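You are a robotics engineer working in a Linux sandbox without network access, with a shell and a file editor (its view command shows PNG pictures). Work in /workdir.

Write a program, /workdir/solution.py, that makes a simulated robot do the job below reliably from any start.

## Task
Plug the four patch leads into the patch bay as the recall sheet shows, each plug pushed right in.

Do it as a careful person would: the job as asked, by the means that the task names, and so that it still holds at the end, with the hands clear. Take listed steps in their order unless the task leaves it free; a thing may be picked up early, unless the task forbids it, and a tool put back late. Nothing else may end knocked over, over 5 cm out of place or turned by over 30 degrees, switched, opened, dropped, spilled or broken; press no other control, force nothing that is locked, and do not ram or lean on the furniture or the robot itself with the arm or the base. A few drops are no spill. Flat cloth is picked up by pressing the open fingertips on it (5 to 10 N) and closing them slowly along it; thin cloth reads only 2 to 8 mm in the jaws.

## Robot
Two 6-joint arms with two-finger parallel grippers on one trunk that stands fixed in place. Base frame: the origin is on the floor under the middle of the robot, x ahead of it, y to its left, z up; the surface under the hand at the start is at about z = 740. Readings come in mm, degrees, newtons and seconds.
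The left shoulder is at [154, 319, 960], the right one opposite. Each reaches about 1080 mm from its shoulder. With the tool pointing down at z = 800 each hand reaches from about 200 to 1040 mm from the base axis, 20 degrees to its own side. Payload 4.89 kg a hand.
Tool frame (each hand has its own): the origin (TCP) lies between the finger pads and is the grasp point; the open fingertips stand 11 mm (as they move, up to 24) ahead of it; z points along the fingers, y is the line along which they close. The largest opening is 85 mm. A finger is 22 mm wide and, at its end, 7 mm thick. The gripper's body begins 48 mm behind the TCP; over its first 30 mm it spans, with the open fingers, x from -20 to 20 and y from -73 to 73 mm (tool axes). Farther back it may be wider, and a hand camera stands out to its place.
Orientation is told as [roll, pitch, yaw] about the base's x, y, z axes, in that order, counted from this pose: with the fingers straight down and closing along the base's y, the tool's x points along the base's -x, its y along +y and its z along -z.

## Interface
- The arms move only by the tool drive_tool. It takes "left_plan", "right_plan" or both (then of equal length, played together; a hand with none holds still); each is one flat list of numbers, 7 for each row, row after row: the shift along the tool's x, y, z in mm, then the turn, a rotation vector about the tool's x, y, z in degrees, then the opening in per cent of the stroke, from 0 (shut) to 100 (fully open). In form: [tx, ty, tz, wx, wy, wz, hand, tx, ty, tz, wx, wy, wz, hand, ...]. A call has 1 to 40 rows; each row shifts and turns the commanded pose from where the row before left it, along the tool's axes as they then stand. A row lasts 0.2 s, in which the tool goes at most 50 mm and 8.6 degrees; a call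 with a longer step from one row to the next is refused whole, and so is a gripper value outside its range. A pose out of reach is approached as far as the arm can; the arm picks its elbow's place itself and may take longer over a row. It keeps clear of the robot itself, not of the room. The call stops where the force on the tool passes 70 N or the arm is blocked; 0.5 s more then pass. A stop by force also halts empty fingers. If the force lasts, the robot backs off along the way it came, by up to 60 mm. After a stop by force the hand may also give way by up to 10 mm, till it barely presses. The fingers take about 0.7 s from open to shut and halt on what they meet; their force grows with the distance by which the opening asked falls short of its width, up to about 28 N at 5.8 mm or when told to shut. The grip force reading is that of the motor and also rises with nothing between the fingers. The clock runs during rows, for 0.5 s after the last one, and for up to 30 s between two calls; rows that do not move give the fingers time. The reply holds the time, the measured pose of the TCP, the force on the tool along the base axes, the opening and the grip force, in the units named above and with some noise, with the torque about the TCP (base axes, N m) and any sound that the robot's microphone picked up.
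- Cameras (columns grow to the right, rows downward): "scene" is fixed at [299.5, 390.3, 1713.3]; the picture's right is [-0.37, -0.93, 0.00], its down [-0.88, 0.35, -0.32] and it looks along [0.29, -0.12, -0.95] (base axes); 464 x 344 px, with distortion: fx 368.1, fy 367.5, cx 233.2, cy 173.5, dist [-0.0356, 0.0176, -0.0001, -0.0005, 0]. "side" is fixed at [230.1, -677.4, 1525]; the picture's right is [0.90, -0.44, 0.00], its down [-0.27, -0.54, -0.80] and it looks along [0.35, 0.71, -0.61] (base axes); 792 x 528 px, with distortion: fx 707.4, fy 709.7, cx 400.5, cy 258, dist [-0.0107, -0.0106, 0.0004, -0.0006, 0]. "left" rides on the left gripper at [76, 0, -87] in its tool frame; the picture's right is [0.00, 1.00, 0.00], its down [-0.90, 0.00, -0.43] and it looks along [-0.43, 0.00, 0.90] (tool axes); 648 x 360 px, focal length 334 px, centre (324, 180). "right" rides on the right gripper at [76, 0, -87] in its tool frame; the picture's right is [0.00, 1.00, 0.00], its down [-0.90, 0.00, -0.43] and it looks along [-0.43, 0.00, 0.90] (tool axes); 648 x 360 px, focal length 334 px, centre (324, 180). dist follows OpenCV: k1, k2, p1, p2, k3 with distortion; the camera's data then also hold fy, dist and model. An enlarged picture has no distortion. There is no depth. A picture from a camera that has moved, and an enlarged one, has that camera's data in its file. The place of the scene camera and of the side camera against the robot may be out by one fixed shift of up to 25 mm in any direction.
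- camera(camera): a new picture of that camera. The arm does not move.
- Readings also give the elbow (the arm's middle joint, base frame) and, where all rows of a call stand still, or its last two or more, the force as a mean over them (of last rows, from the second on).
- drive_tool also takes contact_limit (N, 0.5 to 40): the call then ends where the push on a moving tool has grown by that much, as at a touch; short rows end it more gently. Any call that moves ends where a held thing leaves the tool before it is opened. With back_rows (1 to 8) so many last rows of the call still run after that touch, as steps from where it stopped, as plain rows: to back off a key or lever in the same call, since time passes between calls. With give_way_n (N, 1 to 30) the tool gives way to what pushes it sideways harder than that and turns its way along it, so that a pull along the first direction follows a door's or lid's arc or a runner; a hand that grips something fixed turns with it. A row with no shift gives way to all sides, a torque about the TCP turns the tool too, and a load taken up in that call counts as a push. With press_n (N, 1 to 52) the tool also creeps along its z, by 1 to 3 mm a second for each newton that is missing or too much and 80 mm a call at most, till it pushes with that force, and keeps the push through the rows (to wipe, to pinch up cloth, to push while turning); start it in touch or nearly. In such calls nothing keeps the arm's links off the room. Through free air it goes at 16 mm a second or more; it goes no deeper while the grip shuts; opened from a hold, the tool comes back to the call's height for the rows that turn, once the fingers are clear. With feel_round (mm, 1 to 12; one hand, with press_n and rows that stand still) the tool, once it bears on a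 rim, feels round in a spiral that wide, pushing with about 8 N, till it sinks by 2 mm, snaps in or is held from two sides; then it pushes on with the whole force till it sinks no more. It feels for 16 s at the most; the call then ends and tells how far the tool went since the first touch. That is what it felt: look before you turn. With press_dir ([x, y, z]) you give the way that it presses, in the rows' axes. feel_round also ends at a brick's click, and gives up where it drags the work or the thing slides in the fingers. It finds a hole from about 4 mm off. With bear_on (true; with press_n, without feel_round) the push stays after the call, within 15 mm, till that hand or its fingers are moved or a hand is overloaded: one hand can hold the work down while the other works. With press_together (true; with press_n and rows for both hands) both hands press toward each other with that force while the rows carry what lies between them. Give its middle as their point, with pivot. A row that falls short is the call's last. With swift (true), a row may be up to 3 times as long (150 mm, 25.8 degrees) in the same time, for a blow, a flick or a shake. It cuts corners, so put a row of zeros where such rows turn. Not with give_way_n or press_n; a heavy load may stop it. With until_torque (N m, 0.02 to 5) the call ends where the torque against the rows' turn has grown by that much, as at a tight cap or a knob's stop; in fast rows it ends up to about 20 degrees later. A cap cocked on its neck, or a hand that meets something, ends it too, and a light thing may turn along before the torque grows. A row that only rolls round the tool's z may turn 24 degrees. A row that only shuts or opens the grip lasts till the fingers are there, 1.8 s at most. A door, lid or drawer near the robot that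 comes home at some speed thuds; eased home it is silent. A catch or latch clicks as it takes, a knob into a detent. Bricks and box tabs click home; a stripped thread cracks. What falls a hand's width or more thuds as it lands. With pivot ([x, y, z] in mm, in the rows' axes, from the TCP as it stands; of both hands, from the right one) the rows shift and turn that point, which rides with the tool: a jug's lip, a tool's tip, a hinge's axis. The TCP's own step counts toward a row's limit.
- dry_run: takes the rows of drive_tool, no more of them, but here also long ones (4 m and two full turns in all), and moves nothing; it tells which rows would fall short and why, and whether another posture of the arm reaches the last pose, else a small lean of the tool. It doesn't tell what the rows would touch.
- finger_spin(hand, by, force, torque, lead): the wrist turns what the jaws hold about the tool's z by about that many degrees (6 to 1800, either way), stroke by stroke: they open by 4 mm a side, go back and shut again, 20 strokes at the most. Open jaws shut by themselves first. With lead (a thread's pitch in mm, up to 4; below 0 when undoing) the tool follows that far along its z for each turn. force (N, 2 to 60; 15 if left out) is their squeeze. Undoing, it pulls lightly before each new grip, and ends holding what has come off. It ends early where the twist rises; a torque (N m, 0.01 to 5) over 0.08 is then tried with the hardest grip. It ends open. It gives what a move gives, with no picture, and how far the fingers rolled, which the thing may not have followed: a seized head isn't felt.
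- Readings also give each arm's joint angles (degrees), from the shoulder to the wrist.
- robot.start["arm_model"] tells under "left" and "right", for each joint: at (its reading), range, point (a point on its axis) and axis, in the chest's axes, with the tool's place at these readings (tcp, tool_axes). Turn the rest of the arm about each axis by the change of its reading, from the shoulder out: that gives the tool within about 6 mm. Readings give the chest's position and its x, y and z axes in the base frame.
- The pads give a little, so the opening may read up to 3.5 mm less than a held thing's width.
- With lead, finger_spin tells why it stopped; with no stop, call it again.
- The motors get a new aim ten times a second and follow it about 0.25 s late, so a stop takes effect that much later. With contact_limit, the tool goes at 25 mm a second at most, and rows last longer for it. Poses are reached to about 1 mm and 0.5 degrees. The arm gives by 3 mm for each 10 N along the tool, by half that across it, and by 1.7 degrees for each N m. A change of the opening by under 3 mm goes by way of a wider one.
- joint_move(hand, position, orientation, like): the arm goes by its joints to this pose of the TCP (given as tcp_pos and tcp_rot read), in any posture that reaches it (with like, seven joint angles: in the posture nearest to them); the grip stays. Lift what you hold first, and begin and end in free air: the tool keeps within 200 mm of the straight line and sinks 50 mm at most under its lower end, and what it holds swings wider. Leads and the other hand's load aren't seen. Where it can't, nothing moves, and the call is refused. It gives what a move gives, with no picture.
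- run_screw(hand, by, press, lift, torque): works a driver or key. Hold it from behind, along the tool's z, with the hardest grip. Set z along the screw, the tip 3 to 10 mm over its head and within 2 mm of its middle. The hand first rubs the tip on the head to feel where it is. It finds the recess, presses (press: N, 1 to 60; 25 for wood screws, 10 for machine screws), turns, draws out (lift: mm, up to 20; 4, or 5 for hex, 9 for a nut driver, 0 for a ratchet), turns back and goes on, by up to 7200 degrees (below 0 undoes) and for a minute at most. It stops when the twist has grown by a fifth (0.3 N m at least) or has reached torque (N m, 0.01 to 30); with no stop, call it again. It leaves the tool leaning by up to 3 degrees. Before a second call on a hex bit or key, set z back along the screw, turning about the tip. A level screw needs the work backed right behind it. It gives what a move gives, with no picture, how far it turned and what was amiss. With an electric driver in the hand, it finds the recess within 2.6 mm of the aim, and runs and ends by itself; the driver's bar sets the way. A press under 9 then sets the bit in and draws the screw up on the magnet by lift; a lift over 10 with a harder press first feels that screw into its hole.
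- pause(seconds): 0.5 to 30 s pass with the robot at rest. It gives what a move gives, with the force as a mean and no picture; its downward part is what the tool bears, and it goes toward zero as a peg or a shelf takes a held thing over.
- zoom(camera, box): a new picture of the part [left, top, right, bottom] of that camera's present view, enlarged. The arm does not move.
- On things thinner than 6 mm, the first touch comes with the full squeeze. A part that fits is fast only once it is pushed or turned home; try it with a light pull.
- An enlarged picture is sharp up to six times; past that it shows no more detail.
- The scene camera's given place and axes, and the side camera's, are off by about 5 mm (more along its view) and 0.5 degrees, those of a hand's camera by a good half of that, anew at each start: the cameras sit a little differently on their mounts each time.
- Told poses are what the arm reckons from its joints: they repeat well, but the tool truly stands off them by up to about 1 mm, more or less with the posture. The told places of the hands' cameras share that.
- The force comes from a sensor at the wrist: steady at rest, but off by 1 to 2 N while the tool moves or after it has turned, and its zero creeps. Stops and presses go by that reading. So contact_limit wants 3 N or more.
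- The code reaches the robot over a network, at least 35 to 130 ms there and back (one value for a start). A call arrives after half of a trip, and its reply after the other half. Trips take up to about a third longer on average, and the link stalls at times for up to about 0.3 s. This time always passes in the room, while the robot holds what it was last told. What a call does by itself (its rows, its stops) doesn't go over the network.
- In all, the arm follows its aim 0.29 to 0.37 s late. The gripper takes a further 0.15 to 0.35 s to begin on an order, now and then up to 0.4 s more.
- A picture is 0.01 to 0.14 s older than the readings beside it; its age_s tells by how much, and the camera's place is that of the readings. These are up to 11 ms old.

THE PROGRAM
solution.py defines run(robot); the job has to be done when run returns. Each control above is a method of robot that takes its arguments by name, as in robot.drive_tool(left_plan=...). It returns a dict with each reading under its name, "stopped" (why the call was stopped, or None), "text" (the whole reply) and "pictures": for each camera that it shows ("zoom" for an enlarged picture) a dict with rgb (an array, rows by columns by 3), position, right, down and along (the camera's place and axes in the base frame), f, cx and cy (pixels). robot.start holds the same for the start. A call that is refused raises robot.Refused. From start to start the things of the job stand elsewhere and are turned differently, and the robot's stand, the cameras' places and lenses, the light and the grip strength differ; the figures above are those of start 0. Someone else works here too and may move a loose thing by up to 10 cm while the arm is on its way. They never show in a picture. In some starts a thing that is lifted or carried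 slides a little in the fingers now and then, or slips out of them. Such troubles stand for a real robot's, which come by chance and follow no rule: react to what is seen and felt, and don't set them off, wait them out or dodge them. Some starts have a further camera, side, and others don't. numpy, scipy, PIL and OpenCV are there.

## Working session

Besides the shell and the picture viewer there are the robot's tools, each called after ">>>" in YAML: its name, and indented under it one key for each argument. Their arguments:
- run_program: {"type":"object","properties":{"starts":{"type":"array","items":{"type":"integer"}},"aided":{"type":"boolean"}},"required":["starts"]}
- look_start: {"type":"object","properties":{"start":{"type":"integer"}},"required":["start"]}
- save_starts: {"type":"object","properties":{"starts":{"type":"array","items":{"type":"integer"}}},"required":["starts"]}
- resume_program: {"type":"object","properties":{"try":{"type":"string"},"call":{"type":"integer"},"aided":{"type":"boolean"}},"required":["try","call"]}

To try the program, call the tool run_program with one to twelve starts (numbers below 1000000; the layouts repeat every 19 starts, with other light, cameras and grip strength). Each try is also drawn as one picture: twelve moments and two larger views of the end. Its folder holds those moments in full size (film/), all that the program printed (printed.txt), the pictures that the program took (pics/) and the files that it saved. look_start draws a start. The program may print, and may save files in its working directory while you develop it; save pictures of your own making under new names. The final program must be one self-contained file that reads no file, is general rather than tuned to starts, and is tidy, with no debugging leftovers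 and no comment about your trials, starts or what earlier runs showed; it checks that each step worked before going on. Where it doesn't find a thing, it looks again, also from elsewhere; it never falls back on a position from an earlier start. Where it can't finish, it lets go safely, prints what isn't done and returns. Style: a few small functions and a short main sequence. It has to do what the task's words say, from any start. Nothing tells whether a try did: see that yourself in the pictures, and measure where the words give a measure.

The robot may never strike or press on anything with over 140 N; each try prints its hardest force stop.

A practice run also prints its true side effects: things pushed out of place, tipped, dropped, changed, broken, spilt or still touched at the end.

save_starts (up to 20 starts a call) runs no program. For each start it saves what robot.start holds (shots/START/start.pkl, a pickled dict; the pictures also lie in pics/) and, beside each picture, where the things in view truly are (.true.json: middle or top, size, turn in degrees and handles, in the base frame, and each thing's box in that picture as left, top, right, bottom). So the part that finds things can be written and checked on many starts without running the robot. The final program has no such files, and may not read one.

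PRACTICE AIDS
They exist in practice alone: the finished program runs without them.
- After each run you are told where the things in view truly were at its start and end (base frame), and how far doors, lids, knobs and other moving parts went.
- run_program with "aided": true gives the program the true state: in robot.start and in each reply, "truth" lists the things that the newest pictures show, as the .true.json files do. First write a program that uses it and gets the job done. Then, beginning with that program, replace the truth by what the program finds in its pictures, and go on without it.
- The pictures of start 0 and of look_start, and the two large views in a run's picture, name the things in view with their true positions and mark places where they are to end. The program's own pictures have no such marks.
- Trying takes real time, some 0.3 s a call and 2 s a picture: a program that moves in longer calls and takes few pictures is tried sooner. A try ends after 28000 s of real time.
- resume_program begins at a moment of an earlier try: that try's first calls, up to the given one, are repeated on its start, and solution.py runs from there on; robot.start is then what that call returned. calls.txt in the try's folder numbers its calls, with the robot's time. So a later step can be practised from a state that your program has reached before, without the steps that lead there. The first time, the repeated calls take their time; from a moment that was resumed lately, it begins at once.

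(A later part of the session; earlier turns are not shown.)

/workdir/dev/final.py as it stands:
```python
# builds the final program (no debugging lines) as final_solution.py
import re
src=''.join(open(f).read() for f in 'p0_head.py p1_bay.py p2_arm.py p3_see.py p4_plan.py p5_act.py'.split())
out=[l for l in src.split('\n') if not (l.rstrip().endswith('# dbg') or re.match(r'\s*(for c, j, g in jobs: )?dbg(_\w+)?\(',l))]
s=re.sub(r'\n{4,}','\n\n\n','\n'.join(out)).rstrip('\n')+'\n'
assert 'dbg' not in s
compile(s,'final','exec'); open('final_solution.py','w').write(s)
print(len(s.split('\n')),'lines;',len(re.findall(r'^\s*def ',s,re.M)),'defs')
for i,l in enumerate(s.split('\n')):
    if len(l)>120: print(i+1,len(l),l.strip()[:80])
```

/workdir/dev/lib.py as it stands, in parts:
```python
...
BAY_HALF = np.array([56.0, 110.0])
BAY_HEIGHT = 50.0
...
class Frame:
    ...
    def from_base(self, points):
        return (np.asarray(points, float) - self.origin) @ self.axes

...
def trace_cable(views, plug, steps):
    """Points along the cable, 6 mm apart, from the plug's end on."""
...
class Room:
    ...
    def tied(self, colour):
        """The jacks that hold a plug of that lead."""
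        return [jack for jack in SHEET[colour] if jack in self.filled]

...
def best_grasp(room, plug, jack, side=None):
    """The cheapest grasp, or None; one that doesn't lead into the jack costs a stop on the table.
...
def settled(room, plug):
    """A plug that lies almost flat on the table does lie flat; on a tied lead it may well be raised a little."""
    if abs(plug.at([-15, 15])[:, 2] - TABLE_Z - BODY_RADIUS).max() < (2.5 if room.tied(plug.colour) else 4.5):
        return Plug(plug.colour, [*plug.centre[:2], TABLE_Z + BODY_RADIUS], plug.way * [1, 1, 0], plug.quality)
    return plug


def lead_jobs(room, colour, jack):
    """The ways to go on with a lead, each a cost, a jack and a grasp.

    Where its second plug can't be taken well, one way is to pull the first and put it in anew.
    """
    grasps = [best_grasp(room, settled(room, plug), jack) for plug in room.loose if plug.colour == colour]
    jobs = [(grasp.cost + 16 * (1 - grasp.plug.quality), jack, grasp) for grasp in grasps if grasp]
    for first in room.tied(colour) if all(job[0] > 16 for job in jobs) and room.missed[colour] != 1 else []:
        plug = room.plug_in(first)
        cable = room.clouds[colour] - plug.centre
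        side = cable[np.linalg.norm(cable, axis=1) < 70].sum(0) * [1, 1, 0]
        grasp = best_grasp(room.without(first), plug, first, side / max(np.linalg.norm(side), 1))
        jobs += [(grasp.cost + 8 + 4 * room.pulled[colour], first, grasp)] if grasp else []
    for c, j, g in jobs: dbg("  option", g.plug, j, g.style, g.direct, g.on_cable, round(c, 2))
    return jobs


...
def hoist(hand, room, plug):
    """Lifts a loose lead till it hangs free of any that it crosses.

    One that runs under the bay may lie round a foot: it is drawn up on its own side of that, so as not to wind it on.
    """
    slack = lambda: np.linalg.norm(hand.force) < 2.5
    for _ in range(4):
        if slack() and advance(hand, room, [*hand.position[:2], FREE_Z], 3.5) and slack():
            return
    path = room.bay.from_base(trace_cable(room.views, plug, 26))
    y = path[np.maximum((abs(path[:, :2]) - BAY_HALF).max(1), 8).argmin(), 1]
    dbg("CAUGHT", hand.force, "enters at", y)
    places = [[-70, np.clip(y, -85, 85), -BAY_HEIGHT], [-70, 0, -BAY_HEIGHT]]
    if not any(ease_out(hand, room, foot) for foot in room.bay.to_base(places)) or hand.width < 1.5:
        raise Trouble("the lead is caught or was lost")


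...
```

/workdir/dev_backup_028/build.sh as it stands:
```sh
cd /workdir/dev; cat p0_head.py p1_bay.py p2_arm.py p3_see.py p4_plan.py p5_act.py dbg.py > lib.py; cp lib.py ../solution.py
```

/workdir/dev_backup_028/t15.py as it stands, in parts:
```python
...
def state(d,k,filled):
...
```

```bash
cd /workdir/dev; cat ed.py; cat > e45.py <<'E'
from ed import *
s=open('p4_plan.py').read()
s=s.replace('''def lead_jobs(room, colour, jack):
    """The ways to go on with a lead, each a cost, a jack and a grasp.

    Where its second plug can't be taken well, one way is to pull the first and put it in anew.
    """
    grasps = [best_grasp(room, settled(room, plug), jack) for plug in room.loose if plug.colour == colour]
    jobs = [(grasp.cost + 16 * (1 - grasp.plug.quality), jack, grasp) for grasp in grasps if grasp]
''','''def bay_entry(room, plug):
    """Where along the bay the plug's cable comes nearest to it, and whether it runs in under the front there."""
    path = room.bay.from_base(trace_cable(room.views, plug, 26))
    gaps = (abs(path[:, :2]) - BAY_HALF).max(1)
    _, y, z = path[np.maximum(gaps, 8).argmin()]
    return y, gaps.min() < -25 and abs(y) < 85 and z < 10 - BAY_HEIGHT


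def lead_jobs(room, colour, jack):
    """The ways to go on with a lead, each a cost, a jack and a grasp.

    A lead that runs under the bay is best drawn out at the front; a pull at a corner would turn the bay.
    Where its second plug can't be taken well, one way is to pull the first and put it in anew.
    """
    grasps = [best_grasp(room, settled(room, plug), jack) for plug in room.loose if plug.colour == colour]
    bonus = lambda plug: 16 * (plug.quality - 1) + 10 * (not room.tied(colour) and bay_entry(room, plug)[1])
    jobs = [(grasp.cost - bonus(grasp.plug), jack, grasp) for grasp in grasps if grasp]
''')
open('p4_plan.py','w').write(s)
s=open('p5_act.py').read()
s=s.replace('''    path = room.bay.from_base(trace_cable(room.views, plug, 26))
    y = path[np.maximum((abs(path[:, :2]) - BAY_HALF).max(1), 8).argmin(), 1]
''','''    y, _ = bay_entry(room, plug)
''')
open('p5_act.py','w').write(s)
E
python e45.py; sh build.sh; cat > t41.py <<'E'
from t15 import *
import lib,io,contextlib
d,k=sys.argv[1],int(sys.argv[2])
lib.dbg=lambda *a: None
with contextlib.redirect_stdout(io.StringIO()): room=state(d,k,None)
print(d,k,[(round(c,1),room.bay.from_base(g.plug.centre)[:2].round(),g.style,g.direct,g.on_cable) for c,j,g in lead_jobs(room,'red','MIC')])
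E
grep -c SURVEY ../runs/029_start62/log.txt; printf '029_start62 6\n029_start62 0\n028_start43 7\n031_start9695 2\n031_start9752 2\n029_start92 4\n' | xargs -P 6 -L1 python t41.py
```

```text
def sub(f, a, b, n=1):
    s = open(f).read(); assert s.count(a) >= 1, (f, a); open(f, 'w').write(s.replace(a, b) if n == 0 else s.replace(a, b, n))
def tail(f, a, b):
    s = open(f).read(); open(f, 'w').write(s[:s.index(a)] + b)
def func(f, name, b):
    import re
    s = open(f).read(); m = re.search(r'^(def|class) ' + name + r'\b.*?(?=^\S|\Z)(?<=\n)', s, re.S | re.M)
    i = m.start(); n = re.search(r'\n\n\n(?=\S)|\Z', s[i:]); open(f, 'w').write(s[:i] + b.strip('\n') + (s[i + n.start():] or '\n'))
21
029_start62 6 [(np.float64(-1.2), array([-188.,  106.]), (35, 0, 0, 6.3), np.False_, False), (np.float64(3.1), array([-157.,  173.]), (45, 15, 0, 6.3), np.True_, False)]
031_start9695 2 [(np.float64(2.8), array([-151.,  185.]), (45, 15, 0, 6.3), np.True_, False), (np.float64(-1.3), array([-187.,  110.]), (-30, 0, 0, 6.3), np.False_, False)]
031_start9752 2 [(np.float64(-1.0), array([-182.,  117.]), (210, 0, 0, 6.3), np.False_, False), (np.float64(3.8), array([-160.,  168.]), (45, 15, 0, 6.3), np.True_, False)]
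029_start92 4 [(np.float64(8.5), array([-185.,  154.]), (35, 0, 0, 6.3), np.False_, False), (np.float64(2.1), array([-171.,  200.]), (45, 0, 0, 6.3), np.True_, False)]
029_start62 0 [(np.float64(-1.0), array([-186.,  109.]), (35, 0, 0, 6.3), np.False_, False), (np.float64(3.5), array([-167.,  149.]), (45, 15, 0, 6.3), np.True_, False)]
028_start43 7 [(np.float64(9.9), array([-159.,  170.]), (35, 0, -8, 4.0), np.False_, False), (np.float64(-1.1), array([-129.,  169.]), (35, 30, 0, 6.3), np.True_, False)]
```

```bash
cd /workdir/dev; python final.py; cp final_solution.py ../solution.py; cp -r /workdir/dev /workdir/dev_backup_032; cd ..; python -m pyflakes solution.py 2>&1 | head; cat dev/p1_bay.py; sed -n 1,214p dev/p3_see.py
```

```text
1249 lines; 116 defs
python3.13: No module named pyflakes


# ---------------------------------------------------------------- finding the bay

def bay_pattern(step):
    """The bay from above as two layers: brightness, and blue against red."""
    x, y = np.meshgrid(np.arange(-60, 61, step), np.arange(-114, 115, step), indexing="ij")
    panel = (abs(x) < 54) & (abs(y) < 100)
    strips = (abs(abs(x) - 43.5) < 6.5) & (abs(y) < 94)
    holes = np.hypot(x[..., None] - JACKS[:, 0], y[..., None] - JACKS[:, 1]).min(-1) < 3.6
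    layers = [0.3 * panel + 0.6 * strips - 1.0 * holes, 1.0 * (panel & ~strips) + 0.5 * strips]
    return [cv2.GaussianBlur(np.float32(layer), (0, 0), 0.7) for layer in layers]


def spot_bay(view, centre, reach):
    """The best match of the bay within reach of centre, and how good it is (up to 1)."""
    step = 2.0
    pattern, span = bay_pattern(step), np.arange(-reach - 114, reach + 115, step)
    logs = np.log(view.rgb.astype(np.float32) + 8)
    layers = [logs[..., 1], logs[..., 2] - logs[..., 0]]
    grain = np.float32(np.indices((len(span), len(span))).sum(0) % 2) * 0.06  # blank areas must not match
    best = (None, -1.0)
    for yaw in np.arange(-60, 61, 3):
        frame = Frame([centre[0], centre[1], TABLE_Z + BAY_HEIGHT], yaw)
        grid = frame.grid(span, span)
        score = sum(cv2.matchTemplate(view.sample(a - a.mean(), grid) + grain, b, cv2.TM_CCOEFF_NORMED)
                    for a, b in zip(layers, pattern)) / 2
        i, j = np.unravel_index(score.argmax(), score.shape)
        if score[i, j] > best[1]:
            best = (Frame(frame.to_base([span[i] + 60, span[j] + 114, 0]), yaw), float(score[i, j]))
    return best


def spot_holes(view, bay, reach):
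    """Pixels of the free jacks, each sought within reach of where bay puts it."""
    step = 0.25
    span = np.arange(-reach - 6, reach + 6.1, step)
    radius = np.hypot(*np.meshgrid(*[np.arange(-6, 6.1, step)] * 2))
    disc = cv2.GaussianBlur(np.float32(radius > 3.4), (0, 0), 2.5)
    grey = np.log(view.rgb.astype(np.float32).mean(-1) + 20)
    found = {}
    for k, jack in enumerate(JACKS):
        frame = Frame(bay.to_base(jack), bay.yaw)
        patch = view.sample(grey, frame.grid(span, span), 4.0) - 4.0
        score = cv2.matchTemplate(patch, disc, cv2.TM_CCOEFF_NORMED, mask=np.float32(radius < 6))
        score = np.nan_to_num(score, nan=0, posinf=0, neginf=0)
        i, j = np.unravel_index(score.argmax(), score.shape)
        if score[i, j] > 0.8 and 0 < min(i, j) and max(i, j) < len(score) - 1:
            around = np.maximum(score - score[i, j] + 0.03, 0)
            offset = (np.indices(score.shape) * around).sum((1, 2)) / around.sum() * step - reach
            found[k] = view.project(frame.to_base([*offset, 0]))
    return found


def calibrate(pictures, bay):
    """The bay's pose and the hand camera's mount that explain the jacks in all pictures."""
    seen = [(p, spot_holes(View(p), spot_bay(View(p), bay.origin, 30)[0], 5)) for p in pictures]
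    seen = [(p, holes) for p, holes in seen if len(holes) >= 5]
    if len(seen) < 3:
        return None

    def misfit(x):
        jacks = Frame(x[:3], x[3]).to_base(JACKS)
        errors = [(View(p, x[4:]).project(jacks[list(h)]) - list(h.values())).ravel() for p, h in seen]
        return np.concatenate(errors + [x[4:7] / 10, x[7:] / 0.6])

    fit = least_squares(misfit, [*bay.origin, bay.yaw, 0, 0, 0, 0, 0, 0], loss="soft_l1", f_scale=0.5)
    dbg("calib", np.round(fit.x, 2), [len(h) for _, h in seen], np.median(abs(fit.fun)), np.std(fit.fun))
    return (Frame(fit.x[:3], fit.x[3]), fit.x[4:]) if np.median(abs(fit.fun)) < 1.0 else None


def second_mount(picture, bay):
    """The mount of another camera that puts the jacks where they show."""
    holes = spot_holes(View(picture), bay, 15)
    jacks, pixels = bay.to_base(JACKS[list(holes)]), np.reshape(list(holes.values()), (-1, 2))
    misfit = lambda x: np.concatenate([(View(picture, x).project(jacks) - pixels).ravel(), x[:3] / 3, x[3:] / 0.3])
    dbg("second mount", len(holes))
    return least_squares(misfit, np.zeros(6), loss="soft_l1").x


def refit_bay(views, bay):
    """The pose near bay that puts the free jacks where they show, and how often each of them shows."""
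    seen = [(view, holes) for view in views if (holes := spot_holes(view, bay, 6))]
    posed = lambda x: Frame(bay.origin + [x[0], x[1], 0], bay.yaw + x[2])

    def misfit(x):
        jacks = posed(x).to_base(JACKS)
        return np.concatenate([(v.project(jacks[list(h)]) - list(h.values())).ravel() for v, h in seen] + [0.1 * x])

    fit = least_squares(misfit, np.zeros(3), loss="soft_l1", f_scale=0.7)
    return posed(fit.x), Counter(LABELS[k] for _, holes in seen for k in holes)


# ---------------------------------------------------------------- finding the leads

# Colours as (log red/green, log green/blue), counted from the white of the bay's labels.
LEAD_TINTS = {"red": (0.98, 0.02), "yellow": (0.25, 0.93), "blue": (-0.33, -0.57), "green": (-0.61, 0.43)}
OTHER_TINTS = [(0.0, 0.0), (-0.04, -0.13), (0.27, 0.28), (0.42, 0.40), (0.50, 0.20)]


def tint(rgb):
    logs = np.log(np.asarray(rgb, np.float32) + 8)
    return logs[..., :2] - logs[..., 1:]


def label_white(view, bay):
    strips = bay.grid([-49, -38.5, 38.5, 49], np.arange(-90, 90, 2.0))
    return np.median(tint(view.sample(view.rgb, strips)).reshape(-1, 2), axis=0)


def colour_masks(rgb, white):
    """For each lead, how surely each pixel has its colour (0 to 1)."""
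    tints = tint(cv2.GaussianBlur(rgb.astype(np.float32), (0, 0), 0.7)) - np.float32(white)
    far = [np.linalg.norm(tints - np.float32(t), axis=-1) for t in [*LEAD_TINTS.values(), *OTHER_TINTS]]
    return {colour: np.clip(0.5 + (np.min(far[:k] + far[k + 1:], axis=0) - far[k]) / 0.3, 0, 1)
            for k, colour in enumerate(LEAD_TINTS)}


def clear_of_fingers(view, position, axes, opening):
    """The pixels that the hand's own fingers don't hide."""
    clear = np.ones(view.rgb.shape[:2], np.uint8)
    for *centre, radius in hand_spheres(opening):
        point = position + axes @ centre
        depth = (point - view.position) @ view.axes[:, 2]
        if centre[2] > -70 and depth > 20:
            pixel = view.project(point).astype(int).tolist()
            cv2.circle(clear, pixel, int((radius + 1) * view.focal[0] / depth), 0, -1)
    return clear


def find_wall(view, bay):
    """How far to the left the table reaches: the first edge that runs along its whole depth; None without one."""
    ys = np.arange(260, 640, 2.0)
    table = Frame([*bay.origin[:2], TABLE_Z], 0).grid(np.arange(-270, 60, 4.0), ys)
    logs = np.log(view.sample(view.rgb, table).astype(float) + 8)
    edges = np.flatnonzero(np.percentile(np.linalg.norm(logs[:, 3:] - logs[:, :-3], axis=-1), 20, axis=0) > 0.25)
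    return bay.origin[1] + ys[edges[0]] if len(edges) else None


class Plug:
    """The middle of a plug's body and the way its pin points."""

    def __init__(self, colour, centre, way, quality=1.0):
        self.colour, self.quality = colour, quality
        self.centre, self.way = np.array(centre, float), unit(np.array(way, float))

    def at(self, along):
        return self.centre + np.multiply.outer(along, self.way)

    def __repr__(self):  # dbg
        return f"<{self.colour} {np.round(self.centre, 1)} {np.round(self.way * 100)} q{self.quality:.2f}>"  # dbg


def outline_distance(eye, rays, plug, first, last, radius):
    """By how many mm each ray passes a stretch of the plug's axis of that radius; below 0 it hits."""
    offset = eye - plug.centre
    start, slope = offset @ plug.way, rays @ plug.way
    side, drift = offset - start * plug.way, rays - slope[:, None] * plug.way
    lean = np.maximum(np.linalg.norm(drift, axis=-1), 1e-6)
    nearest = -(drift @ side) / lean ** 2
    passing = np.linalg.norm(side + nearest[:, None] * drift, axis=-1)
    along = abs(start + nearest * slope - (first + last) / 2) - (last - first) / 2
    beyond = along * lean - np.sqrt(np.maximum(radius ** 2 - passing ** 2, 0)) * abs(slope)
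    return np.maximum(passing - radius, beyond)


class Patch:
    """The pixels of one view around a plug, to hold the plug's outline against."""

    def __init__(self, view, plug, size=32.0):
        scale = view.focal[0] / max((plug.centre - view.position) @ view.axes[:, 2], 50.0)
        span = np.arange(-size * scale, size * scale, max(1, round(scale * 0.6)))
        disc = np.stack(np.meshgrid(span, span), -1).reshape(-1, 2)
        pixels = np.round(disc[np.linalg.norm(disc, axis=1) < size * scale] + view.project(plug.centre))
        pixels = pixels[((pixels >= 0) & (pixels < view.rgb.shape[1::-1])).all(1)].astype(int)
        others = np.max([mask for colour, mask in view.masks.items() if colour != plug.colour], 0) > 0.6
        pixels = pixels[(view.clear > cv2.dilate(np.uint8(others), None))[pixels[:, 1], pixels[:, 0]]]
        self.eye, self.rays = view.position, view.ray(pixels)
        self.seen = view.masks[plug.colour][pixels[:, 1], pixels[:, 0]]
        self.blur = max(0.6 / scale, 0.3)

    def distances(self, plug):
        return (outline_distance(self.eye, self.rays, plug, -BODY_LENGTH / 2, BODY_LENGTH / 2, BODY_RADIUS),
                outline_distance(self.eye, self.rays, plug, -BODY_LENGTH / 2 - 13, 0.0, 3.5))

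    def misfit(self, plug):
        distance = np.minimum(*self.distances(plug))
        return (0.5 - 0.5 * np.tanh(distance / (2 * self.blur)) - self.seen) * self.blur

    def quality(self, plug):
        """How well the colour fills the body and shuns its flanks and pin; None if out of view."""
        body, tail = self.distances(plug)
        pin = outline_distance(self.eye, self.rays, plug, 0.0, BODY_LENGTH / 2 + 14, 3.0)
        inside, around = body < -1.2, (body > 1.5) & (body < 4.5) & (tail > 1.5)
        if inside.sum() < 12 or around.sum() < 12:
            return None
        share = lambda part, otherwise: self.seen[part].mean() if part.any() else otherwise
        return (self.seen[inside].mean() - self.seen[around].mean()
                - 0.3 * share((pin < 0) & (body > 1.5), 0) - 0.3 * (1 - share((tail < -1.5) & (body > 1.5), 1)))


def blanked(views, plugs):
    """The views without the pixels that those plugs cover."""
    views = [copy(view) for view in views]
    for view, plug in product(views, plugs):
        view.clear, scale = view.clear.copy(), view.focal[0] / np.linalg.norm(plug.centre - view.position)
        for ends, width in (([-9.5, 9.5], 14.5), ([-30, 0], 8.0)):
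            cv2.line(view.clear, *view.project(plug.at(ends)).round().astype(int).tolist(), 0, round(width * scale))
    return views


def plug_quality(patches, plug):
    scores = sorted(q for q in (patch.quality(plug) for patch in patches) if q is not None)
    if len(scores) < min(2, len(patches)):
        return 0.0
    return float(np.mean(scores[len(scores) > 2:])) - max(plug.way[2] - 0.4, 0)


def fit_plug(views, guess):
    """The pose near guess whose outline fits the colour in all the views."""
    patches = [Patch(view, guess) for view in views]
    across = np.linalg.svd(guess.way[None])[2][1:]
    posed = lambda x: Plug(guess.colour, guess.centre + x[:3], guess.way + x[3:] @ across / 15)

    def misfit(x):
        plug = posed(x)
        heights = plug.at([-15, 15, 43])[:, 2] - TABLE_Z - [5.5, 5.5, 3.2]
        propped = [4 * np.tanh(heights[2] / 3) * (guess.way[2] < -0.12)]
        outlines = [patch.misfit(plug) for patch in patches]
        return np.concatenate([*outlines, 2 * np.minimum(heights, 0), propped, 0.02 * x])

    plug = posed(least_squares(misfit, np.zeros(5), x_scale=5.0, max_nfev=20, ftol=1e-3).x)
    plug.quality = plug_quality(patches, plug)
    return plug


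def plug_near(views, colour, point):
    """The plug that best explains a thick spot of colour, trying every way that it may point."""
    patches = [Patch(view, Plug(colour, point, UP), 24.0) for view in views]
    ways = [turn(UP, a) @ turn([0, 1, 0], b)[:, 0] for b in (0, 30, 60, -30) for a in range(0, 360, 20)]
    way = max(ways, key=lambda w: plug_quality(patches, Plug(colour, point, w)))
    plug = fit_plug(views, Plug(colour, point, way))
    return max((fit_plug(views, Plug(colour, plug.centre, sign * plug.way)) for sign in (1, -1)),
               key=lambda p: p.quality)


def find_clouds(views, centre):
    """For each colour: the points that show it in all views, and points rated by their likeness to a plug."""
    spans = np.arange(-360, 160, 4.0), np.arange(-260, 480, 4.0), np.arange(3, 200, 4.0)
    grid = np.stack(np.meshgrid(*spans, indexing="ij"), -1).reshape(len(spans[0]), -1, 3)
    grid = np.float32(grid + [*centre[:2], TABLE_Z])
    pixels = [view.project(grid).astype(np.float32) for view in views]
    clear = np.array([cv2.remap(v.clear, p, None, cv2.INTER_NEAREST) for v, p in zip(views, pixels)], bool)
    clouds, spots = {}, {}
    for colour in SHEET:
        masks = [cv2.dilate(np.uint8(view.masks[colour] > 0.5), None) for view in views]
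        inside = clear * np.array([cv2.remap(cv2.distanceTransform(mask, cv2.DIST_L2, 3), p, None, cv2.INTER_LINEAR)
                                   for mask, p in zip(masks, pixels)])
        shown = (inside > 0.5).sum(0)
        clouds[colour], points = grid[shown >= np.maximum(clear.sum(0), 3)], grid[shown >= 3]
        scales = np.array([(points - view.position) @ view.axes[:, 2] / view.focal[0] for view in views])
        radii = np.sort(BODY_RADIUS - abs((inside[:, shown >= 3] - 1) * scales - BODY_RADIUS), 0)
        x, y, _ = (points - centre).T
        on_kit, on_sheet = y < -165, (x > 75) & (y < 200)
        spots[colour] = points, 0.1 * radii[0] + 0.9 * radii[1:].mean(0) - 2.0 * on_kit - 9.0 * on_sheet
    return clouds, spots


def touching_pair(views, plug, points, rating):
    """Two plugs whose outlines merge, the first about where plug is."""
    apart = cKDTree(plug.at(np.arange(-25, 20, 3.0))).query(points)[0]
    pair = [plug, Plug(plug.colour, points[np.argmax(rating * (apart > 9) * (apart < 25))], UP)]
    for k in (1, 0, 1):
        pair[k] = plug_near(blanked(views, [pair[1 - k]]), plug.colour, pair[k].centre)
    dbg("pair", pair)
    return pair if np.linalg.norm(pair[0].centre - pair[1].centre) > 12 else []


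def find_plugs(views, colour, spots, known, doubted):
    """The plugs of one lead apart from the known ones; a closer look showed none at the doubted places."""
    def judged(plugs):
        for plug in plugs:
            plug.quality -= 0.12 * sum(np.linalg.norm(plug.centre - place) < 12 for place in doubted)
        return plugs

    def best(plugs):
        chosen = []
        for plug in sorted(plugs, key=lambda p: -p.quality):
            if plug.quality > 0.7 and all(np.linalg.norm(plug.centre - p.centre) > 10 for p in known + chosen):
                chosen.append(plug)
        return chosen[:2 - len(known)]

    (points, rating), views, tried, done = spots, blanked(views, known), [], [np.zeros(3)]
    for _ in range(8):
        if len(known) + sum(plug.quality > 0.88 for plug in best(tried)) == 2:
            return best(tried)
        taken = [point for plug in known + best(tried) for point in plug.at(np.arange(-25, 20, 3.0))]
        left = np.where(cKDTree(done + taken).query(points)[0] > 14, rating, 0)
        if left.max(initial=0) > 3:
            done.append(points[left.argmax()])
            tried += judged([plug_near(views, colour, done[-1])])
    pair = judged(touching_pair(views, max(tried, key=lambda p: p.quality), *spots)) if tried and not known else []
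    return max(best(tried), best(pair), key=lambda plugs: sum(plug.quality for plug in plugs))
```

>>> run_program:
  starts: [200,201,202,203,204,205,206,207,208,209,210,211]
  aided: false

```text
start 200: the program ran to its end; ended at 966 s after 354 calls; force stops 0; side effects: none; picture: runs/032_start200/film.png
truly, at the start (base frame, mm): red patch lead middle [688.0, 331.0, 744.0]; red plug middle [581.0, 288.0, 747.0], turned -106.0 degrees; red plug middle [573.0, 335.0, 747.0], turned -121.0 degrees; yellow patch lead middle [856.0, 516.0, 744.0]; yellow plug middle [778.0, 430.0, 747.0], turned -81.0 degrees; yellow plug middle [750.0, 469.0, 747.0], turned 141.0 degrees; blue patch lead middle [715.0, 126.0, 744.0]; blue plug middle [699.0, 12.0, 747.0], turned 165.0 degrees; blue plug middle [654.0, 29.0, 747.0], turned 169.0 degrees; green patch lead middle [551.0, 130.0, 744.0]; green plug middle [596.0, 24.0, 747.0], turned -36.0 degrees; green plug middle [549.0, 15.0, 747.0], turned -36.0 degrees; thumb nut middle [575.0, -100.0, 747.0], turned 90.0 degrees; knob middle [575.0, -155.0, 748.0], turned -90.0 degrees; slider cap middle [640.0, -100.0, 747.0], turned -90.0 degrees; thumb nut middle [640.0, -155.0, 747.0], turned 90.0 degrees
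truly, at the end (base frame, mm): red patch lead middle [843.0, 175.0, 844.0]; red plug middle [772.0, 162.0, 796.0], turned 103.0 degrees; red plug middle [815.0, 201.0, 796.0], turned -6.0 degrees; yellow patch lead middle [803.0, 117.0, 839.0]; yellow plug middle [776.0, 51.0, 796.0], turned 64.0 degrees; yellow plug middle [816.0, 164.0, 796.0], turned -24.0 degrees; blue patch lead middle [820.0, 89.0, 888.0]; blue plug middle [774.0, 125.0, 796.0], turned -11.0 degrees; blue plug middle [817.0, 127.0, 796.0], turned -13.0 degrees; green patch lead middle [798.0, 122.0, 834.0]; green plug middle [820.0, 53.0, 796.0], turned 7.0 degrees; green plug middle [771.0, 199.0, 796.0], turned -59.0 degrees; synth case middle [770.0, -365.0, 770.0], turned -90.0 degrees; envelope module middle [770.0, -185.0, 763.0], turned -90.0 degrees; power board middle [635.0, -365.0, 747.0], turned -88.0 degrees; thumb nut middle [640.0, -155.0, 747.0], turned 90.0 degrees
All four leads are plugged in.

start 201: the program ran to its end; ended at 760 s after 270 calls; force stops 0; side effects: none; picture: runs/032_start201/film.png
truly, at the start (base frame, mm): red patch lead middle [881.0, 336.0, 744.0]; red plug middle [768.0, 327.0, 747.0], turned -106.0 degrees; red plug middle [773.0, 374.0, 747.0], turned 135.0 degrees; yellow patch lead middle [757.0, 413.0, 744.0]; yellow plug middle [643.0, 398.0, 747.0], turned -115.0 degrees; yellow plug middle [647.0, 446.0, 747.0], turned 98.0 degrees; blue patch lead middle [616.0, 129.0, 751.0]; blue plug middle [687.0, 40.0, 747.0], turned -151.0 degrees; blue plug middle [644.0, 18.0, 747.0], turned -149.0 degrees; green patch lead middle [613.0, 220.0, 744.0]; green plug middle [591.0, 107.0, 747.0], turned -60.0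 degrees; green plug middle [547.0, 126.0, 747.0], turned -75.0 degrees; thumb nut middle [575.0, -100.0, 747.0], turned 90.0 degrees; slider cap middle [640.0, -100.0, 747.0], turned -90.0 degrees; knob middle [575.0, -155.0, 748.0], turned -90.0 degrees; thumb nut middle [640.0, -155.0, 747.0], turned 90.0 degrees
truly, at the end (base frame, mm): red patch lead middle [863.0, 195.0, 850.0]; red plug middle [790.0, 189.0, 796.0], turned 82.0 degrees; red plug middle [837.0, 221.0, 796.0], turned -6.0 degrees; yellow patch lead middle [816.0, 142.0, 840.0]; yellow plug middle [778.0, 78.0, 796.0], turned 64.0 degrees; yellow plug middle [833.0, 184.0, 796.0], turned -35.0 degrees; blue patch lead middle [839.0, 131.0, 891.0]; blue plug middle [786.0, 152.0, 796.0], turned 19.0 degrees; blue plug middle [829.0, 147.0, 796.0], turned -7.0 degrees; green patch lead middle [811.0, 145.0, 836.0]; green plug middle [822.0, 74.0, 796.0], turned -9.0 degrees; green plug middle [793.0, 225.0, 796.0], turned -58.0 degrees; envelope module middle [770.0, -185.0, 763.0], turned -90.0 degrees; knob middle [640.0, -210.0, 748.0], turned -90.0 degrees; synth case middle [770.0, -365.0, 770.0], turned -90.0 degrees; thumb nut middle [640.0, -155.0, 747.0], turned 90.0 degrees
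All four leads are plugged in.

start 202: the program ran to its end; ended at 728 s after 267 calls; force stops 0; side effects: none; picture: runs/032_start202/film.png
truly, at the start (base frame, mm): red patch lead middle [715.0, 295.0, 744.0]; red plug middle [598.0, 297.0, 747.0], turned -117.0 degrees; red plug middle [615.0, 342.0, 747.0], turned 180.0 degrees; yellow patch lead middle [838.0, 428.0, 744.0]; yellow plug middle [723.0, 433.0, 747.0], turned -132.0 degrees; yellow plug middle [735.0, 480.0, 747.0], turned 90.0 degrees; blue patch lead middle [649.0, 195.0, 744.0]; blue plug middle [690.0, 87.0, 747.0], turned -92.0 degrees; blue plug middle [644.0, 80.0, 747.0], turned -166.0 degrees; green patch lead middle [623.0, 81.0, 744.0]; green plug middle [634.0, -34.0, 747.0], turned -39.0 degrees; green plug middle [593.0, -9.0, 747.0], turned 160.0 degrees; thumb nut middle [575.0, -100.0, 747.0], turned 90.0 degrees; slider cap middle [640.0, -100.0, 747.0], turned -90.0 degrees; knob middle [575.0, -155.0, 748.0], turned -90.0 degrees; thumb nut middle [640.0, -155.0, 747.0], turned 90.0 degrees
truly, at the end (base frame, mm): red patch lead middle [850.0, 224.0, 889.0]; red plug middle [788.0, 198.0, 796.0], turned 2.0 degrees; red plug middle [828.0, 239.0, 796.0], turned 8.0 degrees; yellow patch lead middle [824.0, 160.0, 841.0]; yellow plug middle [800.0, 88.0, 796.0], turned 71.0 degrees; yellow plug middle [832.0, 203.0, 796.0], turned -22.0 degrees; blue patch lead middle [845.0, 195.0, 885.0]; blue plug middle [836.0, 166.0, 796.0], turned 8.0 degrees; blue plug middle [792.0, 161.0, 796.0], turned -12.0 degrees; green patch lead middle [809.0, 158.0, 853.0]; green plug middle [844.0, 92.0, 796.0], turned 10.0 degrees; green plug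 middle [784.0, 235.0, 796.0], turned -177.0 degrees; envelope module middle [770.0, -185.0, 763.0], turned -90.0 degrees; synth case middle [770.0, -365.0, 770.0], turned -90.0 degrees; oscillator module middle [770.0, -100.0, 763.0], turned -90.0 degrees; power board middle [635.0, -365.0, 747.0], turned -88.0 degrees
All four leads are plugged in.

start 203: the program ran to its end; ended at 913 s after 322 calls; force stops 0; side effects: none; picture: runs/032_start203/film.png
truly, at the start (base frame, mm): red patch lead middle [908.0, 315.0, 744.0]; red plug middle [795.0, 289.0, 747.0], turned -115.0 degrees; red plug middle [794.0, 337.0, 747.0], turned -130.0 degrees; yellow patch lead middle [833.0, 513.0, 744.0]; yellow plug middle [728.0, 467.0, 747.0], turned -106.0 degrees; yellow plug middle [718.0, 514.0, 747.0], turned 116.0 degrees; blue patch lead middle [707.0, 180.0, 744.0]; blue plug middle [728.0, 67.0, 747.0], turned -129.0 degrees; blue plug middle [680.0, 69.0, 747.0], turned -176.0 degrees; green patch lead middle [653.0, 90.0, 744.0]; green plug middle [660.0, -28.0, 747.0], turned -23.0 degrees; green plug middle [615.0, -13.0, 747.0], turned -59.0 degrees; thumb nut middle [625.0, -100.0, 747.0], turned 90.0 degrees; knob middle [625.0, -155.0, 748.0], turned -90.0 degrees; slider cap middle [690.0, -100.0, 747.0], turned -90.0 degrees; thumb nut middle [690.0, -155.0, 747.0], turned 90.0 degrees
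truly, at the end (base frame, mm): red patch lead middle [872.0, 194.0, 838.0]; red plug middle [819.0, 166.0, 796.0], turned 126.0 degrees; red plug middle [852.0, 214.0, 796.0], turned 15.0 degrees; yellow patch lead middle [855.0, 123.0, 840.0]; yellow plug middle [848.0, 59.0, 796.0], turned 41.0 degrees; yellow plug middle [862.0, 178.0, 796.0], turned -21.0 degrees; blue patch lead middle [899.0, 147.0, 878.0]; blue plug middle [872.0, 142.0, 796.0], turned 16.0 degrees; blue plug middle [829.0, 131.0, 796.0], turned 0.0 degrees; green patch lead middle [882.0, 152.0, 866.0]; green plug middle [891.0, 71.0, 796.0], turned 15.0 degrees; green plug middle [810.0, 202.0, 796.0], turned -71.0 degrees; synth case middle [820.0, -365.0, 770.0], turned -90.0 degrees; envelope module middle [820.0, -185.0, 763.0], turned -90.0 degrees; oscillator module middle [820.0, -100.0, 763.0], turned -90.0 degrees; slider cap middle [690.0, -100.0, 747.0], turned -90.0 degrees
All four leads are plugged in.

start 204: the program ran to its end; ended at 1144 s after 420 calls; force stops 0; side effects: none; picture: runs/032_start204/film.png
truly, at the start (base frame, mm): red patch lead middle [793.0, 302.0, 744.0]; red plug middle [681.0, 276.0, 747.0], turned -114.0 degrees; red plug middle [680.0, 323.0, 747.0], turned -129.0 degrees; yellow patch lead middle [740.0, 487.0, 744.0]; yellow plug middle [661.0, 402.0, 747.0], turned -82.0 degrees; yellow plug middle [633.0, 442.0, 747.0], turned 140.0 degrees; blue patch lead middle [692.0, 223.0, 754.0]; blue plug middle [679.0, 165.0, 747.0], turned 149.0 degrees; blue plug middle [641.0, 194.0, 747.0], turned -83.0 degrees; green patch lead middle [638.0, 116.0, 744.0]; green plug middle [670.0, 5.0, 747.0], turned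 -25.0 degrees; green plug middle [625.0, 22.0, 747.0], turned 170.0 degrees; thumb nut middle [575.0, -100.0, 747.0], turned 90.0 degrees; slider cap middle [640.0, -100.0, 747.0], turned -90.0 degrees; knob middle [575.0, -155.0, 748.0], turned -90.0 degrees; thumb nut middle [640.0, -155.0, 747.0], turned 90.0 degrees
truly, at the end (base frame, mm): red patch lead middle [809.0, 147.0, 849.0]; red plug middle [771.0, 164.0, 796.0], turned 84.0 degrees; red plug middle [806.0, 208.0, 796.0], turned 4.0 degrees; yellow patch lead middle [802.0, 119.0, 833.0]; yellow plug middle [794.0, 54.0, 796.0], turned 87.0 degrees; yellow plug middle [814.0, 172.0, 796.0], turned -29.0 degrees; blue patch lead middle [794.0, 132.0, 869.0]; blue plug middle [779.0, 127.0, 796.0], turned 68.0 degrees; blue plug middle [822.0, 136.0, 796.0], turned 41.0 degrees; green patch lead middle [813.0, 151.0, 847.0]; green plug middle [837.0, 64.0, 796.0], turned 7.0 degrees; green plug middle [763.0, 199.0, 796.0], turned -7.0 degrees; synth case middle [770.0, -365.0, 770.0], turned -90.0 degrees; envelope module middle [770.0, -185.0, 763.0], turned -90.0 degrees; oscillator module middle [770.0, -100.0, 763.0], turned -90.0 degrees; slider cap middle [640.0, -100.0, 747.0], turned -90.0 degrees
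All four leads are plugged in.

start 205: the program ran to its end; ended at 872 s after 316 calls; force stops 0; side effects: none; picture: runs/032_start205/film.png
truly, at the start (base frame, mm): red patch lead middle [679.0, 309.0, 744.0]; red plug middle [563.0, 289.0, 747.0], turned -104.0 degrees; red plug middle [570.0, 336.0, 747.0], turned -127.0 degrees; yellow patch lead middle [724.0, 519.0, 744.0]; yellow plug middle [621.0, 467.0, 747.0], turned -103.0 degrees; yellow plug middle [608.0, 513.0, 747.0], turned 119.0 degrees; blue patch lead middle [592.0, 107.0, 744.0]; blue plug middle [644.0, 4.0, 747.0], turned -115.0 degrees; blue plug middle [597.0, -8.0, 747.0], turned -33.0 degrees; green patch lead middle [429.0, 136.0, 744.0]; green plug middle [488.0, 37.0, 747.0], turned -19.0 degrees; green plug middle [442.0, 22.0, 747.0], turned -3.0 degrees; slider cap middle [540.0, -100.0, 747.0], turned -90.0 degrees; thumb nut middle [475.0, -100.0, 747.0], turned 90.0 degrees; oscillator module middle [670.0, -100.0, 763.0], turned -90.0 degrees; thumb nut middle [540.0, -155.0, 747.0], turned 90.0 degrees
truly, at the end (base frame, mm): red patch lead middle [748.0, 238.0, 888.0]; red plug middle [686.0, 210.0, 796.0], turned 1.0 degrees; red plug middle [725.0, 251.0, 796.0], turned 14.0 degrees; yellow patch lead middle [739.0, 173.0, 847.0]; yellow plug middle [697.0, 100.0, 796.0], turned 48.0 degrees; yellow plug middle [729.0, 215.0, 796.0], turned -23.0 degrees; blue patch lead middle [751.0, 143.0, 874.0]; blue plug middle [690.0, 173.0, 796.0], turned 33.0 degrees; blue plug middle [733.0, 178.0, 796.0], turned 8.0 degrees; green patch lead middle [717.0, 170.0, 841.0]; green plug middle [741.0, 104.0, 796.0], turned 9.0 degrees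; green plug middle [681.0, 247.0, 796.0], turned -46.0 degrees; envelope module middle [670.0, -185.0, 763.0], turned -90.0 degrees; knob middle [540.0, -210.0, 748.0], turned -90.0 degrees; thumb nut middle [540.0, -155.0, 747.0], turned 90.0 degrees; synth case middle [670.0, -365.0, 770.0], turned -90.0 degrees
All four leads are plugged in.

start 206: the program ran to its end; ended at 833 s after 302 calls; force stops 0; side effects: none; picture: runs/032_start206/film.png
truly, at the start (base frame, mm): red patch lead middle [682.0, 385.0, 744.0]; red plug middle [566.0, 391.0, 747.0], turned 175.0 degrees; red plug middle [579.0, 437.0, 747.0], turned -154.0 degrees; yellow patch lead middle [728.0, 537.0, 744.0]; yellow plug middle [623.0, 488.0, 747.0], turned -104.0 degrees; yellow plug middle [612.0, 534.0, 747.0], turned 118.0 degrees; blue patch lead middle [600.0, 346.0, 743.0]; blue plug middle [641.0, 316.0, 751.0], turned -55.0 degrees; blue plug middle [618.0, 297.0, 747.0], turned 37.0 degrees; green patch lead middle [495.0, 345.0, 744.0]; green plug middle [549.0, 243.0, 747.0], turned -44.0 degrees; green plug middle [503.0, 230.0, 747.0], turned -31.0 degrees; thumb nut middle [525.0, 0.0, 747.0], turned 90.0 degrees; slider cap middle [590.0, 0.0, 747.0], turned -90.0 degrees; knob middle [525.0, -55.0, 748.0], turned -90.0 degrees; thumb nut middle [590.0, -55.0, 747.0], turned 90.0 degrees
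truly, at the end (base frame, mm): red patch lead middle [794.0, 253.0, 858.0]; red plug middle [745.0, 277.0, 796.0], turned 42.0 degrees; red plug middle [788.0, 315.0, 796.0], turned -29.0 degrees; yellow patch lead middle [776.0, 226.0, 839.0]; yellow plug middle [749.0, 166.0, 796.0], turned 17.0 degrees; yellow plug middle [789.0, 278.0, 796.0], turned -35.0 degrees; blue patch lead middle [787.0, 238.0, 863.0]; blue plug middle [791.0, 241.0, 796.0], turned 103.0 degrees; blue plug middle [747.0, 240.0, 796.0], turned 41.0 degrees; green patch lead middle [771.0, 234.0, 839.0]; green plug middle [793.0, 167.0, 796.0], turned 1.0 degrees; green plug middle [744.0, 314.0, 796.0], turned -59.0 degrees; envelope module middle [720.0, -85.0, 763.0], turned -90.0 degrees; synth case middle [720.0, -265.0, 770.0], turned -90.0 degrees; knob middle [590.0, -110.0, 748.0], turned -90.0 degrees; thumb nut middle [590.0, -55.0, 747.0], turned 90.0 degrees
All four leads are plugged in.

start 207: the program ran to its end; ended at 934 s after 323 calls; force stops 0; side effects: none; picture: runs/032_start207/film.png
truly, at the start (base frame, mm): red patch lead middle [692.0, 349.0, 744.0]; red plug middle [575.0, 340.0, 747.0], turned -116.0 degrees; red plug middle [591.0, 385.0, 747.0], turned -160.0 degrees; yellow patch lead middle [720.0, 585.0, 744.0]; yellow plug middle [633.0, 509.0, 747.0], turned -88.0 degrees; yellow plug middle [609.0, 551.0, 747.0], turned 134.0 degrees; blue patch lead middle [600.0, 142.0, 744.0]; blue plug middle [652.0, 38.0, 747.0], turned 3.0 degrees; blue plug middle [605.0, 30.0, 747.0], turned -13.0 degrees; green patch lead middle [453.0, 330.0, 744.0]; green plug middle [489.0, 220.0, 747.0], turned -41.0 degrees; green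 plug middle [441.0, 215.0, 747.0], turned -42.0 degrees; slider cap middle [540.0, -50.0, 747.0], turned -90.0 degrees; thumb nut middle [475.0, -50.0, 747.0], turned 90.0 degrees; oscillator module middle [670.0, -50.0, 763.0], turned -90.0 degrees; thumb nut middle [540.0, -105.0, 747.0], turned 90.0 degrees
truly, at the end (base frame, mm): red patch lead middle [766.0, 264.0, 871.0]; red plug middle [689.0, 255.0, 796.0], turned -52.0 degrees; red plug middle [738.0, 285.0, 796.0], turned -15.0 degrees; yellow patch lead middle [706.0, 201.0, 843.0]; yellow plug middle [671.0, 146.0, 796.0], turned 20.0 degrees; yellow plug middle [732.0, 248.0, 796.0], turned -36.0 degrees; blue patch lead middle [736.0, 218.0, 897.0]; blue plug middle [683.0, 219.0, 796.0], turned 2.0 degrees; blue plug middle [727.0, 212.0, 796.0], turned 6.0 degrees; green patch lead middle [707.0, 211.0, 836.0]; green plug middle [715.0, 139.0, 796.0], turned -3.0 degrees; green plug middle [695.0, 292.0, 796.0], turned -72.0 degrees; knob middle [540.0, -160.0, 748.0], turned -90.0 degrees; envelope module middle [670.0, -135.0, 763.0], turned -90.0 degrees; thumb nut middle [540.0, -105.0, 747.0], turned 90.0 degrees; synth case middle [670.0, -315.0, 770.0], turned -90.0 degrees
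All four leads are plugged in.

start 208: the program ran to its end; ended at 819 s after 294 calls; force stops 0; side effects: none; picture: runs/032_start208/film.png
truly, at the start (base frame, mm): red patch lead middle [856.0, 317.0, 744.0]; red plug middle [743.0, 293.0, 748.0], turned -125.0 degrees; red plug middle [743.0, 342.0, 748.0], turned 169.0 degrees; yellow patch lead middle [846.0, 404.0, 744.0]; yellow plug middle [732.0, 392.0, 747.0], turned -129.0 degrees; yellow plug middle [737.0, 440.0, 747.0], turned 101.0 degrees; blue patch lead middle [770.0, 225.0, 744.0]; blue plug middle [792.0, 114.0, 747.0], turned -161.0 degrees; blue plug middle [744.0, 115.0, 747.0], turned -21.0 degrees; green patch lead middle [695.0, 301.0, 744.0]; green plug middle [688.0, 186.0, 747.0], turned -137.0 degrees; green plug middle [642.0, 199.0, 747.0], turned -54.0 degrees; thumb nut middle [675.0, -100.0, 747.0], turned 90.0 degrees; knob middle [675.0, -155.0, 748.0], turned -90.0 degrees; slider cap middle [740.0, -100.0, 747.0], turned -90.0 degrees; thumb nut middle [675.0, -210.0, 747.0], turned 90.0 degrees
truly, at the end (base frame, mm): red patch lead middle [931.0, 158.0, 858.0]; red plug middle [864.0, 156.0, 796.0], turned -1.0 degrees; red plug middle [906.0, 195.0, 796.0], turned -8.0 degrees; yellow patch lead middle [889.0, 105.0, 828.0]; yellow plug middle [869.0, 45.0, 796.0], turned -6.0 degrees; yellow plug middle [908.0, 158.0, 796.0], turned -33.0 degrees; blue patch lead middle [920.0, 108.0, 892.0]; blue plug middle [865.0, 119.0, 796.0], turned 27.0 degrees; blue plug middle [909.0, 121.0, 796.0], turned 0.0 degrees; green patch lead middle [885.0, 115.0, 832.0]; green plug middle [913.0, 48.0, 796.0], turned 7.0 degrees; green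 plug middle [861.0, 193.0, 796.0], turned -50.0 degrees; synth case middle [870.0, -365.0, 770.0], turned -90.0 degrees; power board middle [735.0, -365.0, 747.0], turned -88.0 degrees; envelope module middle [870.0, -185.0, 763.0], turned -90.0 degrees; thumb nut middle [740.0, -155.0, 747.0], turned 90.0 degrees
All four leads are plugged in.

start 209: the program ran to its end; ended at 943 s after 332 calls; force stops 0; side effects: none; picture: runs/032_start209/film.png
truly, at the start (base frame, mm): red patch lead middle [734.0, 390.0, 744.0]; red plug middle [623.0, 363.0, 748.0], turned -152.0 degrees; red plug middle [619.0, 410.0, 747.0], turned 114.0 degrees; yellow patch lead middle [792.0, 533.0, 744.0]; yellow plug middle [694.0, 473.0, 747.0], turned -98.0 degrees; yellow plug middle [677.0, 518.0, 747.0], turned 124.0 degrees; blue patch lead middle [584.0, 335.0, 744.0]; blue plug middle [596.0, 221.0, 747.0], turned -119.0 degrees; blue plug middle [548.0, 226.0, 747.0], turned 156.0 degrees; green patch lead middle [537.0, 201.0, 744.0]; green plug middle [528.0, 85.0, 747.0], turned -67.0 degrees; green plug middle [482.0, 99.0, 747.0], turned -105.0 degrees; thumb nut middle [475.0, -50.0, 747.0], turned 90.0 degrees; slider cap middle [540.0, -50.0, 747.0], turned -90.0 degrees; knob middle [475.0, -105.0, 748.0], turned -90.0 degrees; thumb nut middle [540.0, -105.0, 747.0], turned 90.0 degrees
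truly, at the end (base frame, mm): red patch lead middle [755.0, 257.0, 841.0]; red plug middle [689.0, 230.0, 796.0], turned 132.0 degrees; red plug middle [724.0, 275.0, 796.0], turned 7.0 degrees; yellow patch lead middle [721.0, 187.0, 838.0]; yellow plug middle [711.0, 121.0, 796.0], turned 109.0 degrees; yellow plug middle [732.0, 239.0, 796.0], turned -37.0 degrees; blue patch lead middle [754.0, 184.0, 892.0]; blue plug middle [697.0, 193.0, 796.0], turned 39.0 degrees; blue plug middle [739.0, 202.0, 796.0], turned 13.0 degrees; green patch lead middle [721.0, 196.0, 836.0]; green plug middle [754.0, 130.0, 796.0], turned 19.0 degrees; green plug middle [681.0, 266.0, 796.0], turned -19.0 degrees; envelope module middle [670.0, -135.0, 763.0], turned -90.0 degrees; knob middle [540.0, -160.0, 748.0], turned -90.0 degrees; synth case middle [670.0, -315.0, 770.0], turned -90.0 degrees; thumb nut middle [540.0, -105.0, 747.0], turned 90.0 degrees
All four leads are plugged in.

start 210: the program ran to its end; ended at 903 s after 317 calls; force stops 0; side effects: none; picture: runs/032_start210/film.png
truly, at the start (base frame, mm): red patch lead middle [680.0, 481.0, 744.0]; red plug middle [595.0, 402.0, 747.0], turned -84.0 degrees; red plug middle [571.0, 443.0, 747.0], turned -107.0 degrees; yellow patch lead middle [750.0, 572.0, 744.0]; yellow plug middle [640.0, 537.0, 747.0], turned -112.0 degrees; yellow plug middle [635.0, 585.0, 747.0], turned 110.0 degrees; blue patch lead middle [591.0, 255.0, 744.0]; blue plug middle [639.0, 151.0, 747.0], turned -147.0 degrees; blue plug middle [593.0, 139.0, 747.0], turned -8.0 degrees; green patch lead middle [527.0, 209.0, 744.0]; green plug middle [539.0, 94.0, 747.0], turned -19.0 degrees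; green plug middle [492.0, 100.0, 747.0], turned -20.0 degrees; thumb nut middle [525.0, 0.0, 747.0], turned 90.0 degrees; knob middle [525.0, -55.0, 748.0], turned -90.0 degrees; slider cap middle [590.0, 0.0, 747.0], turned -90.0 degrees; thumb nut middle [590.0, -55.0, 747.0], turned 90.0 degrees
truly, at the end (base frame, mm): red patch lead middle [785.0, 278.0, 840.0]; red plug middle [736.0, 270.0, 796.0], turned 54.0 degrees; red plug middle [782.0, 306.0, 796.0], turned -27.0 degrees; yellow patch lead middle [765.0, 225.0, 835.0]; yellow plug middle [732.0, 159.0, 796.0], turned 20.0 degrees; yellow plug middle [781.0, 269.0, 796.0], turned -21.0 degrees; blue patch lead middle [784.0, 212.0, 896.0]; blue plug middle [736.0, 233.0, 796.0], turned -1.0 degrees; blue plug middle [779.0, 232.0, 796.0], turned -6.0 degrees; green patch lead middle [757.0, 228.0, 838.0]; green plug middle [776.0, 158.0, 796.0], turned 4.0 degrees; green plug middle [738.0, 307.0, 796.0], turned -56.0 degrees; synth case middle [720.0, -265.0, 770.0], turned -90.0 degrees; knob middle [590.0, -110.0, 748.0], turned -90.0 degrees; envelope module middle [720.0, -85.0, 763.0], turned -90.0 degrees; power board middle [585.0, -265.0, 747.0], turned -88.0 degrees
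All four leads are plugged in.

start 211: the program ran to its end; ended at 784 s after 290 calls; force stops 0; side effects: none; picture: runs/032_start211/film.png
truly, at the start (base frame, mm): red patch lead middle [880.0, 326.0, 744.0]; red plug middle [783.0, 277.0, 747.0], turned -105.0 degrees; red plug middle [775.0, 324.0, 747.0], turned 110.0 degrees; yellow patch lead middle [739.0, 359.0, 744.0]; yellow plug middle [621.0, 358.0, 747.0], turned -117.0 degrees; yellow plug middle [638.0, 403.0, 747.0], turned 77.0 degrees; blue patch lead middle [663.0, 183.0, 744.0]; blue plug middle [688.0, 71.0, 747.0], turned -130.0 degrees; blue plug middle [639.0, 71.0, 747.0], turned -48.0 degrees; green patch lead middle [572.0, 169.0, 744.0]; green plug middle [602.0, 58.0, 747.0], turned -44.0 degrees; green plug middle [554.0, 55.0, 747.0], turned -44.0 degrees; thumb nut middle [575.0, -100.0, 747.0], turned 90.0 degrees; knob middle [575.0, -155.0, 748.0], turned -90.0 degrees; slider cap middle [640.0, -100.0, 747.0], turned -90.0 degrees; thumb nut middle [640.0, -155.0, 747.0], turned 90.0 degrees
truly, at the end (base frame, mm): red patch lead middle [811.0, 180.0, 889.0]; red plug middle [758.0, 156.0, 796.0], turned 1.0 degrees; red plug middle [798.0, 198.0, 796.0], turned -1.0 degrees; yellow patch lead middle [827.0, 117.0, 884.0]; yellow plug middle [771.0, 46.0, 796.0], turned -8.0 degrees; yellow plug middle [802.0, 161.0, 796.0], turned -21.0 degrees; blue patch lead middle [822.0, 97.0, 885.0]; blue plug middle [763.0, 119.0, 796.0], turned 27.0 degrees; blue plug middle [806.0, 124.0, 796.0], turned 10.0 degrees; green patch lead middle [790.0, 116.0, 843.0]; green plug middle [815.0, 51.0, 796.0], turned 10.0 degrees; green plug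 middle [754.0, 192.0, 796.0], turned -47.0 degrees; knob middle [640.0, -210.0, 748.0], turned -90.0 degrees; synth case middle [770.0, -365.0, 770.0], turned -90.0 degrees; power board middle [635.0, -365.0, 747.0], turned -88.0 degrees; envelope module middle [770.0, -185.0, 763.0], turned -90.0 degrees
All four leads are plugged in.
```

```bash
cd /workdir; cmp solution.py dev/final_solution.py && echo same; ls runs/032_start200; cat runs/032_start200/printed.txt; ls runs/032_start200/film runs/032_start200/pics | head -30; head -5 runs/032_start200/calls.txt
```

```text
same
calls.txt
film
film.png
pics
printed.txt
solution.py
All four leads are plugged in.
runs/032_start200/film:
00_0s.png
01_24s.png
02_69s.png
03_94s.png
04_148s.png
05_204s.png
06_304s.png
07_380s.png
08_536s.png
09_675s.png
10_880s.png
11_966s.png

runs/032_start200/pics:
000_left.json
000_left.png
000_right.json
000_right.png
000_scene.json
000_scene.png
000_side.json
000_side.png
005_left.json
005_left.png
008_left.json
008_left.png
010_left.json
010_left.png
013_left.json
1 3.3 s drive_tool
2 6.6 s drive_tool
3 9.9 s drive_tool
4 9.9 s camera
5 12.8 s drive_tool
```

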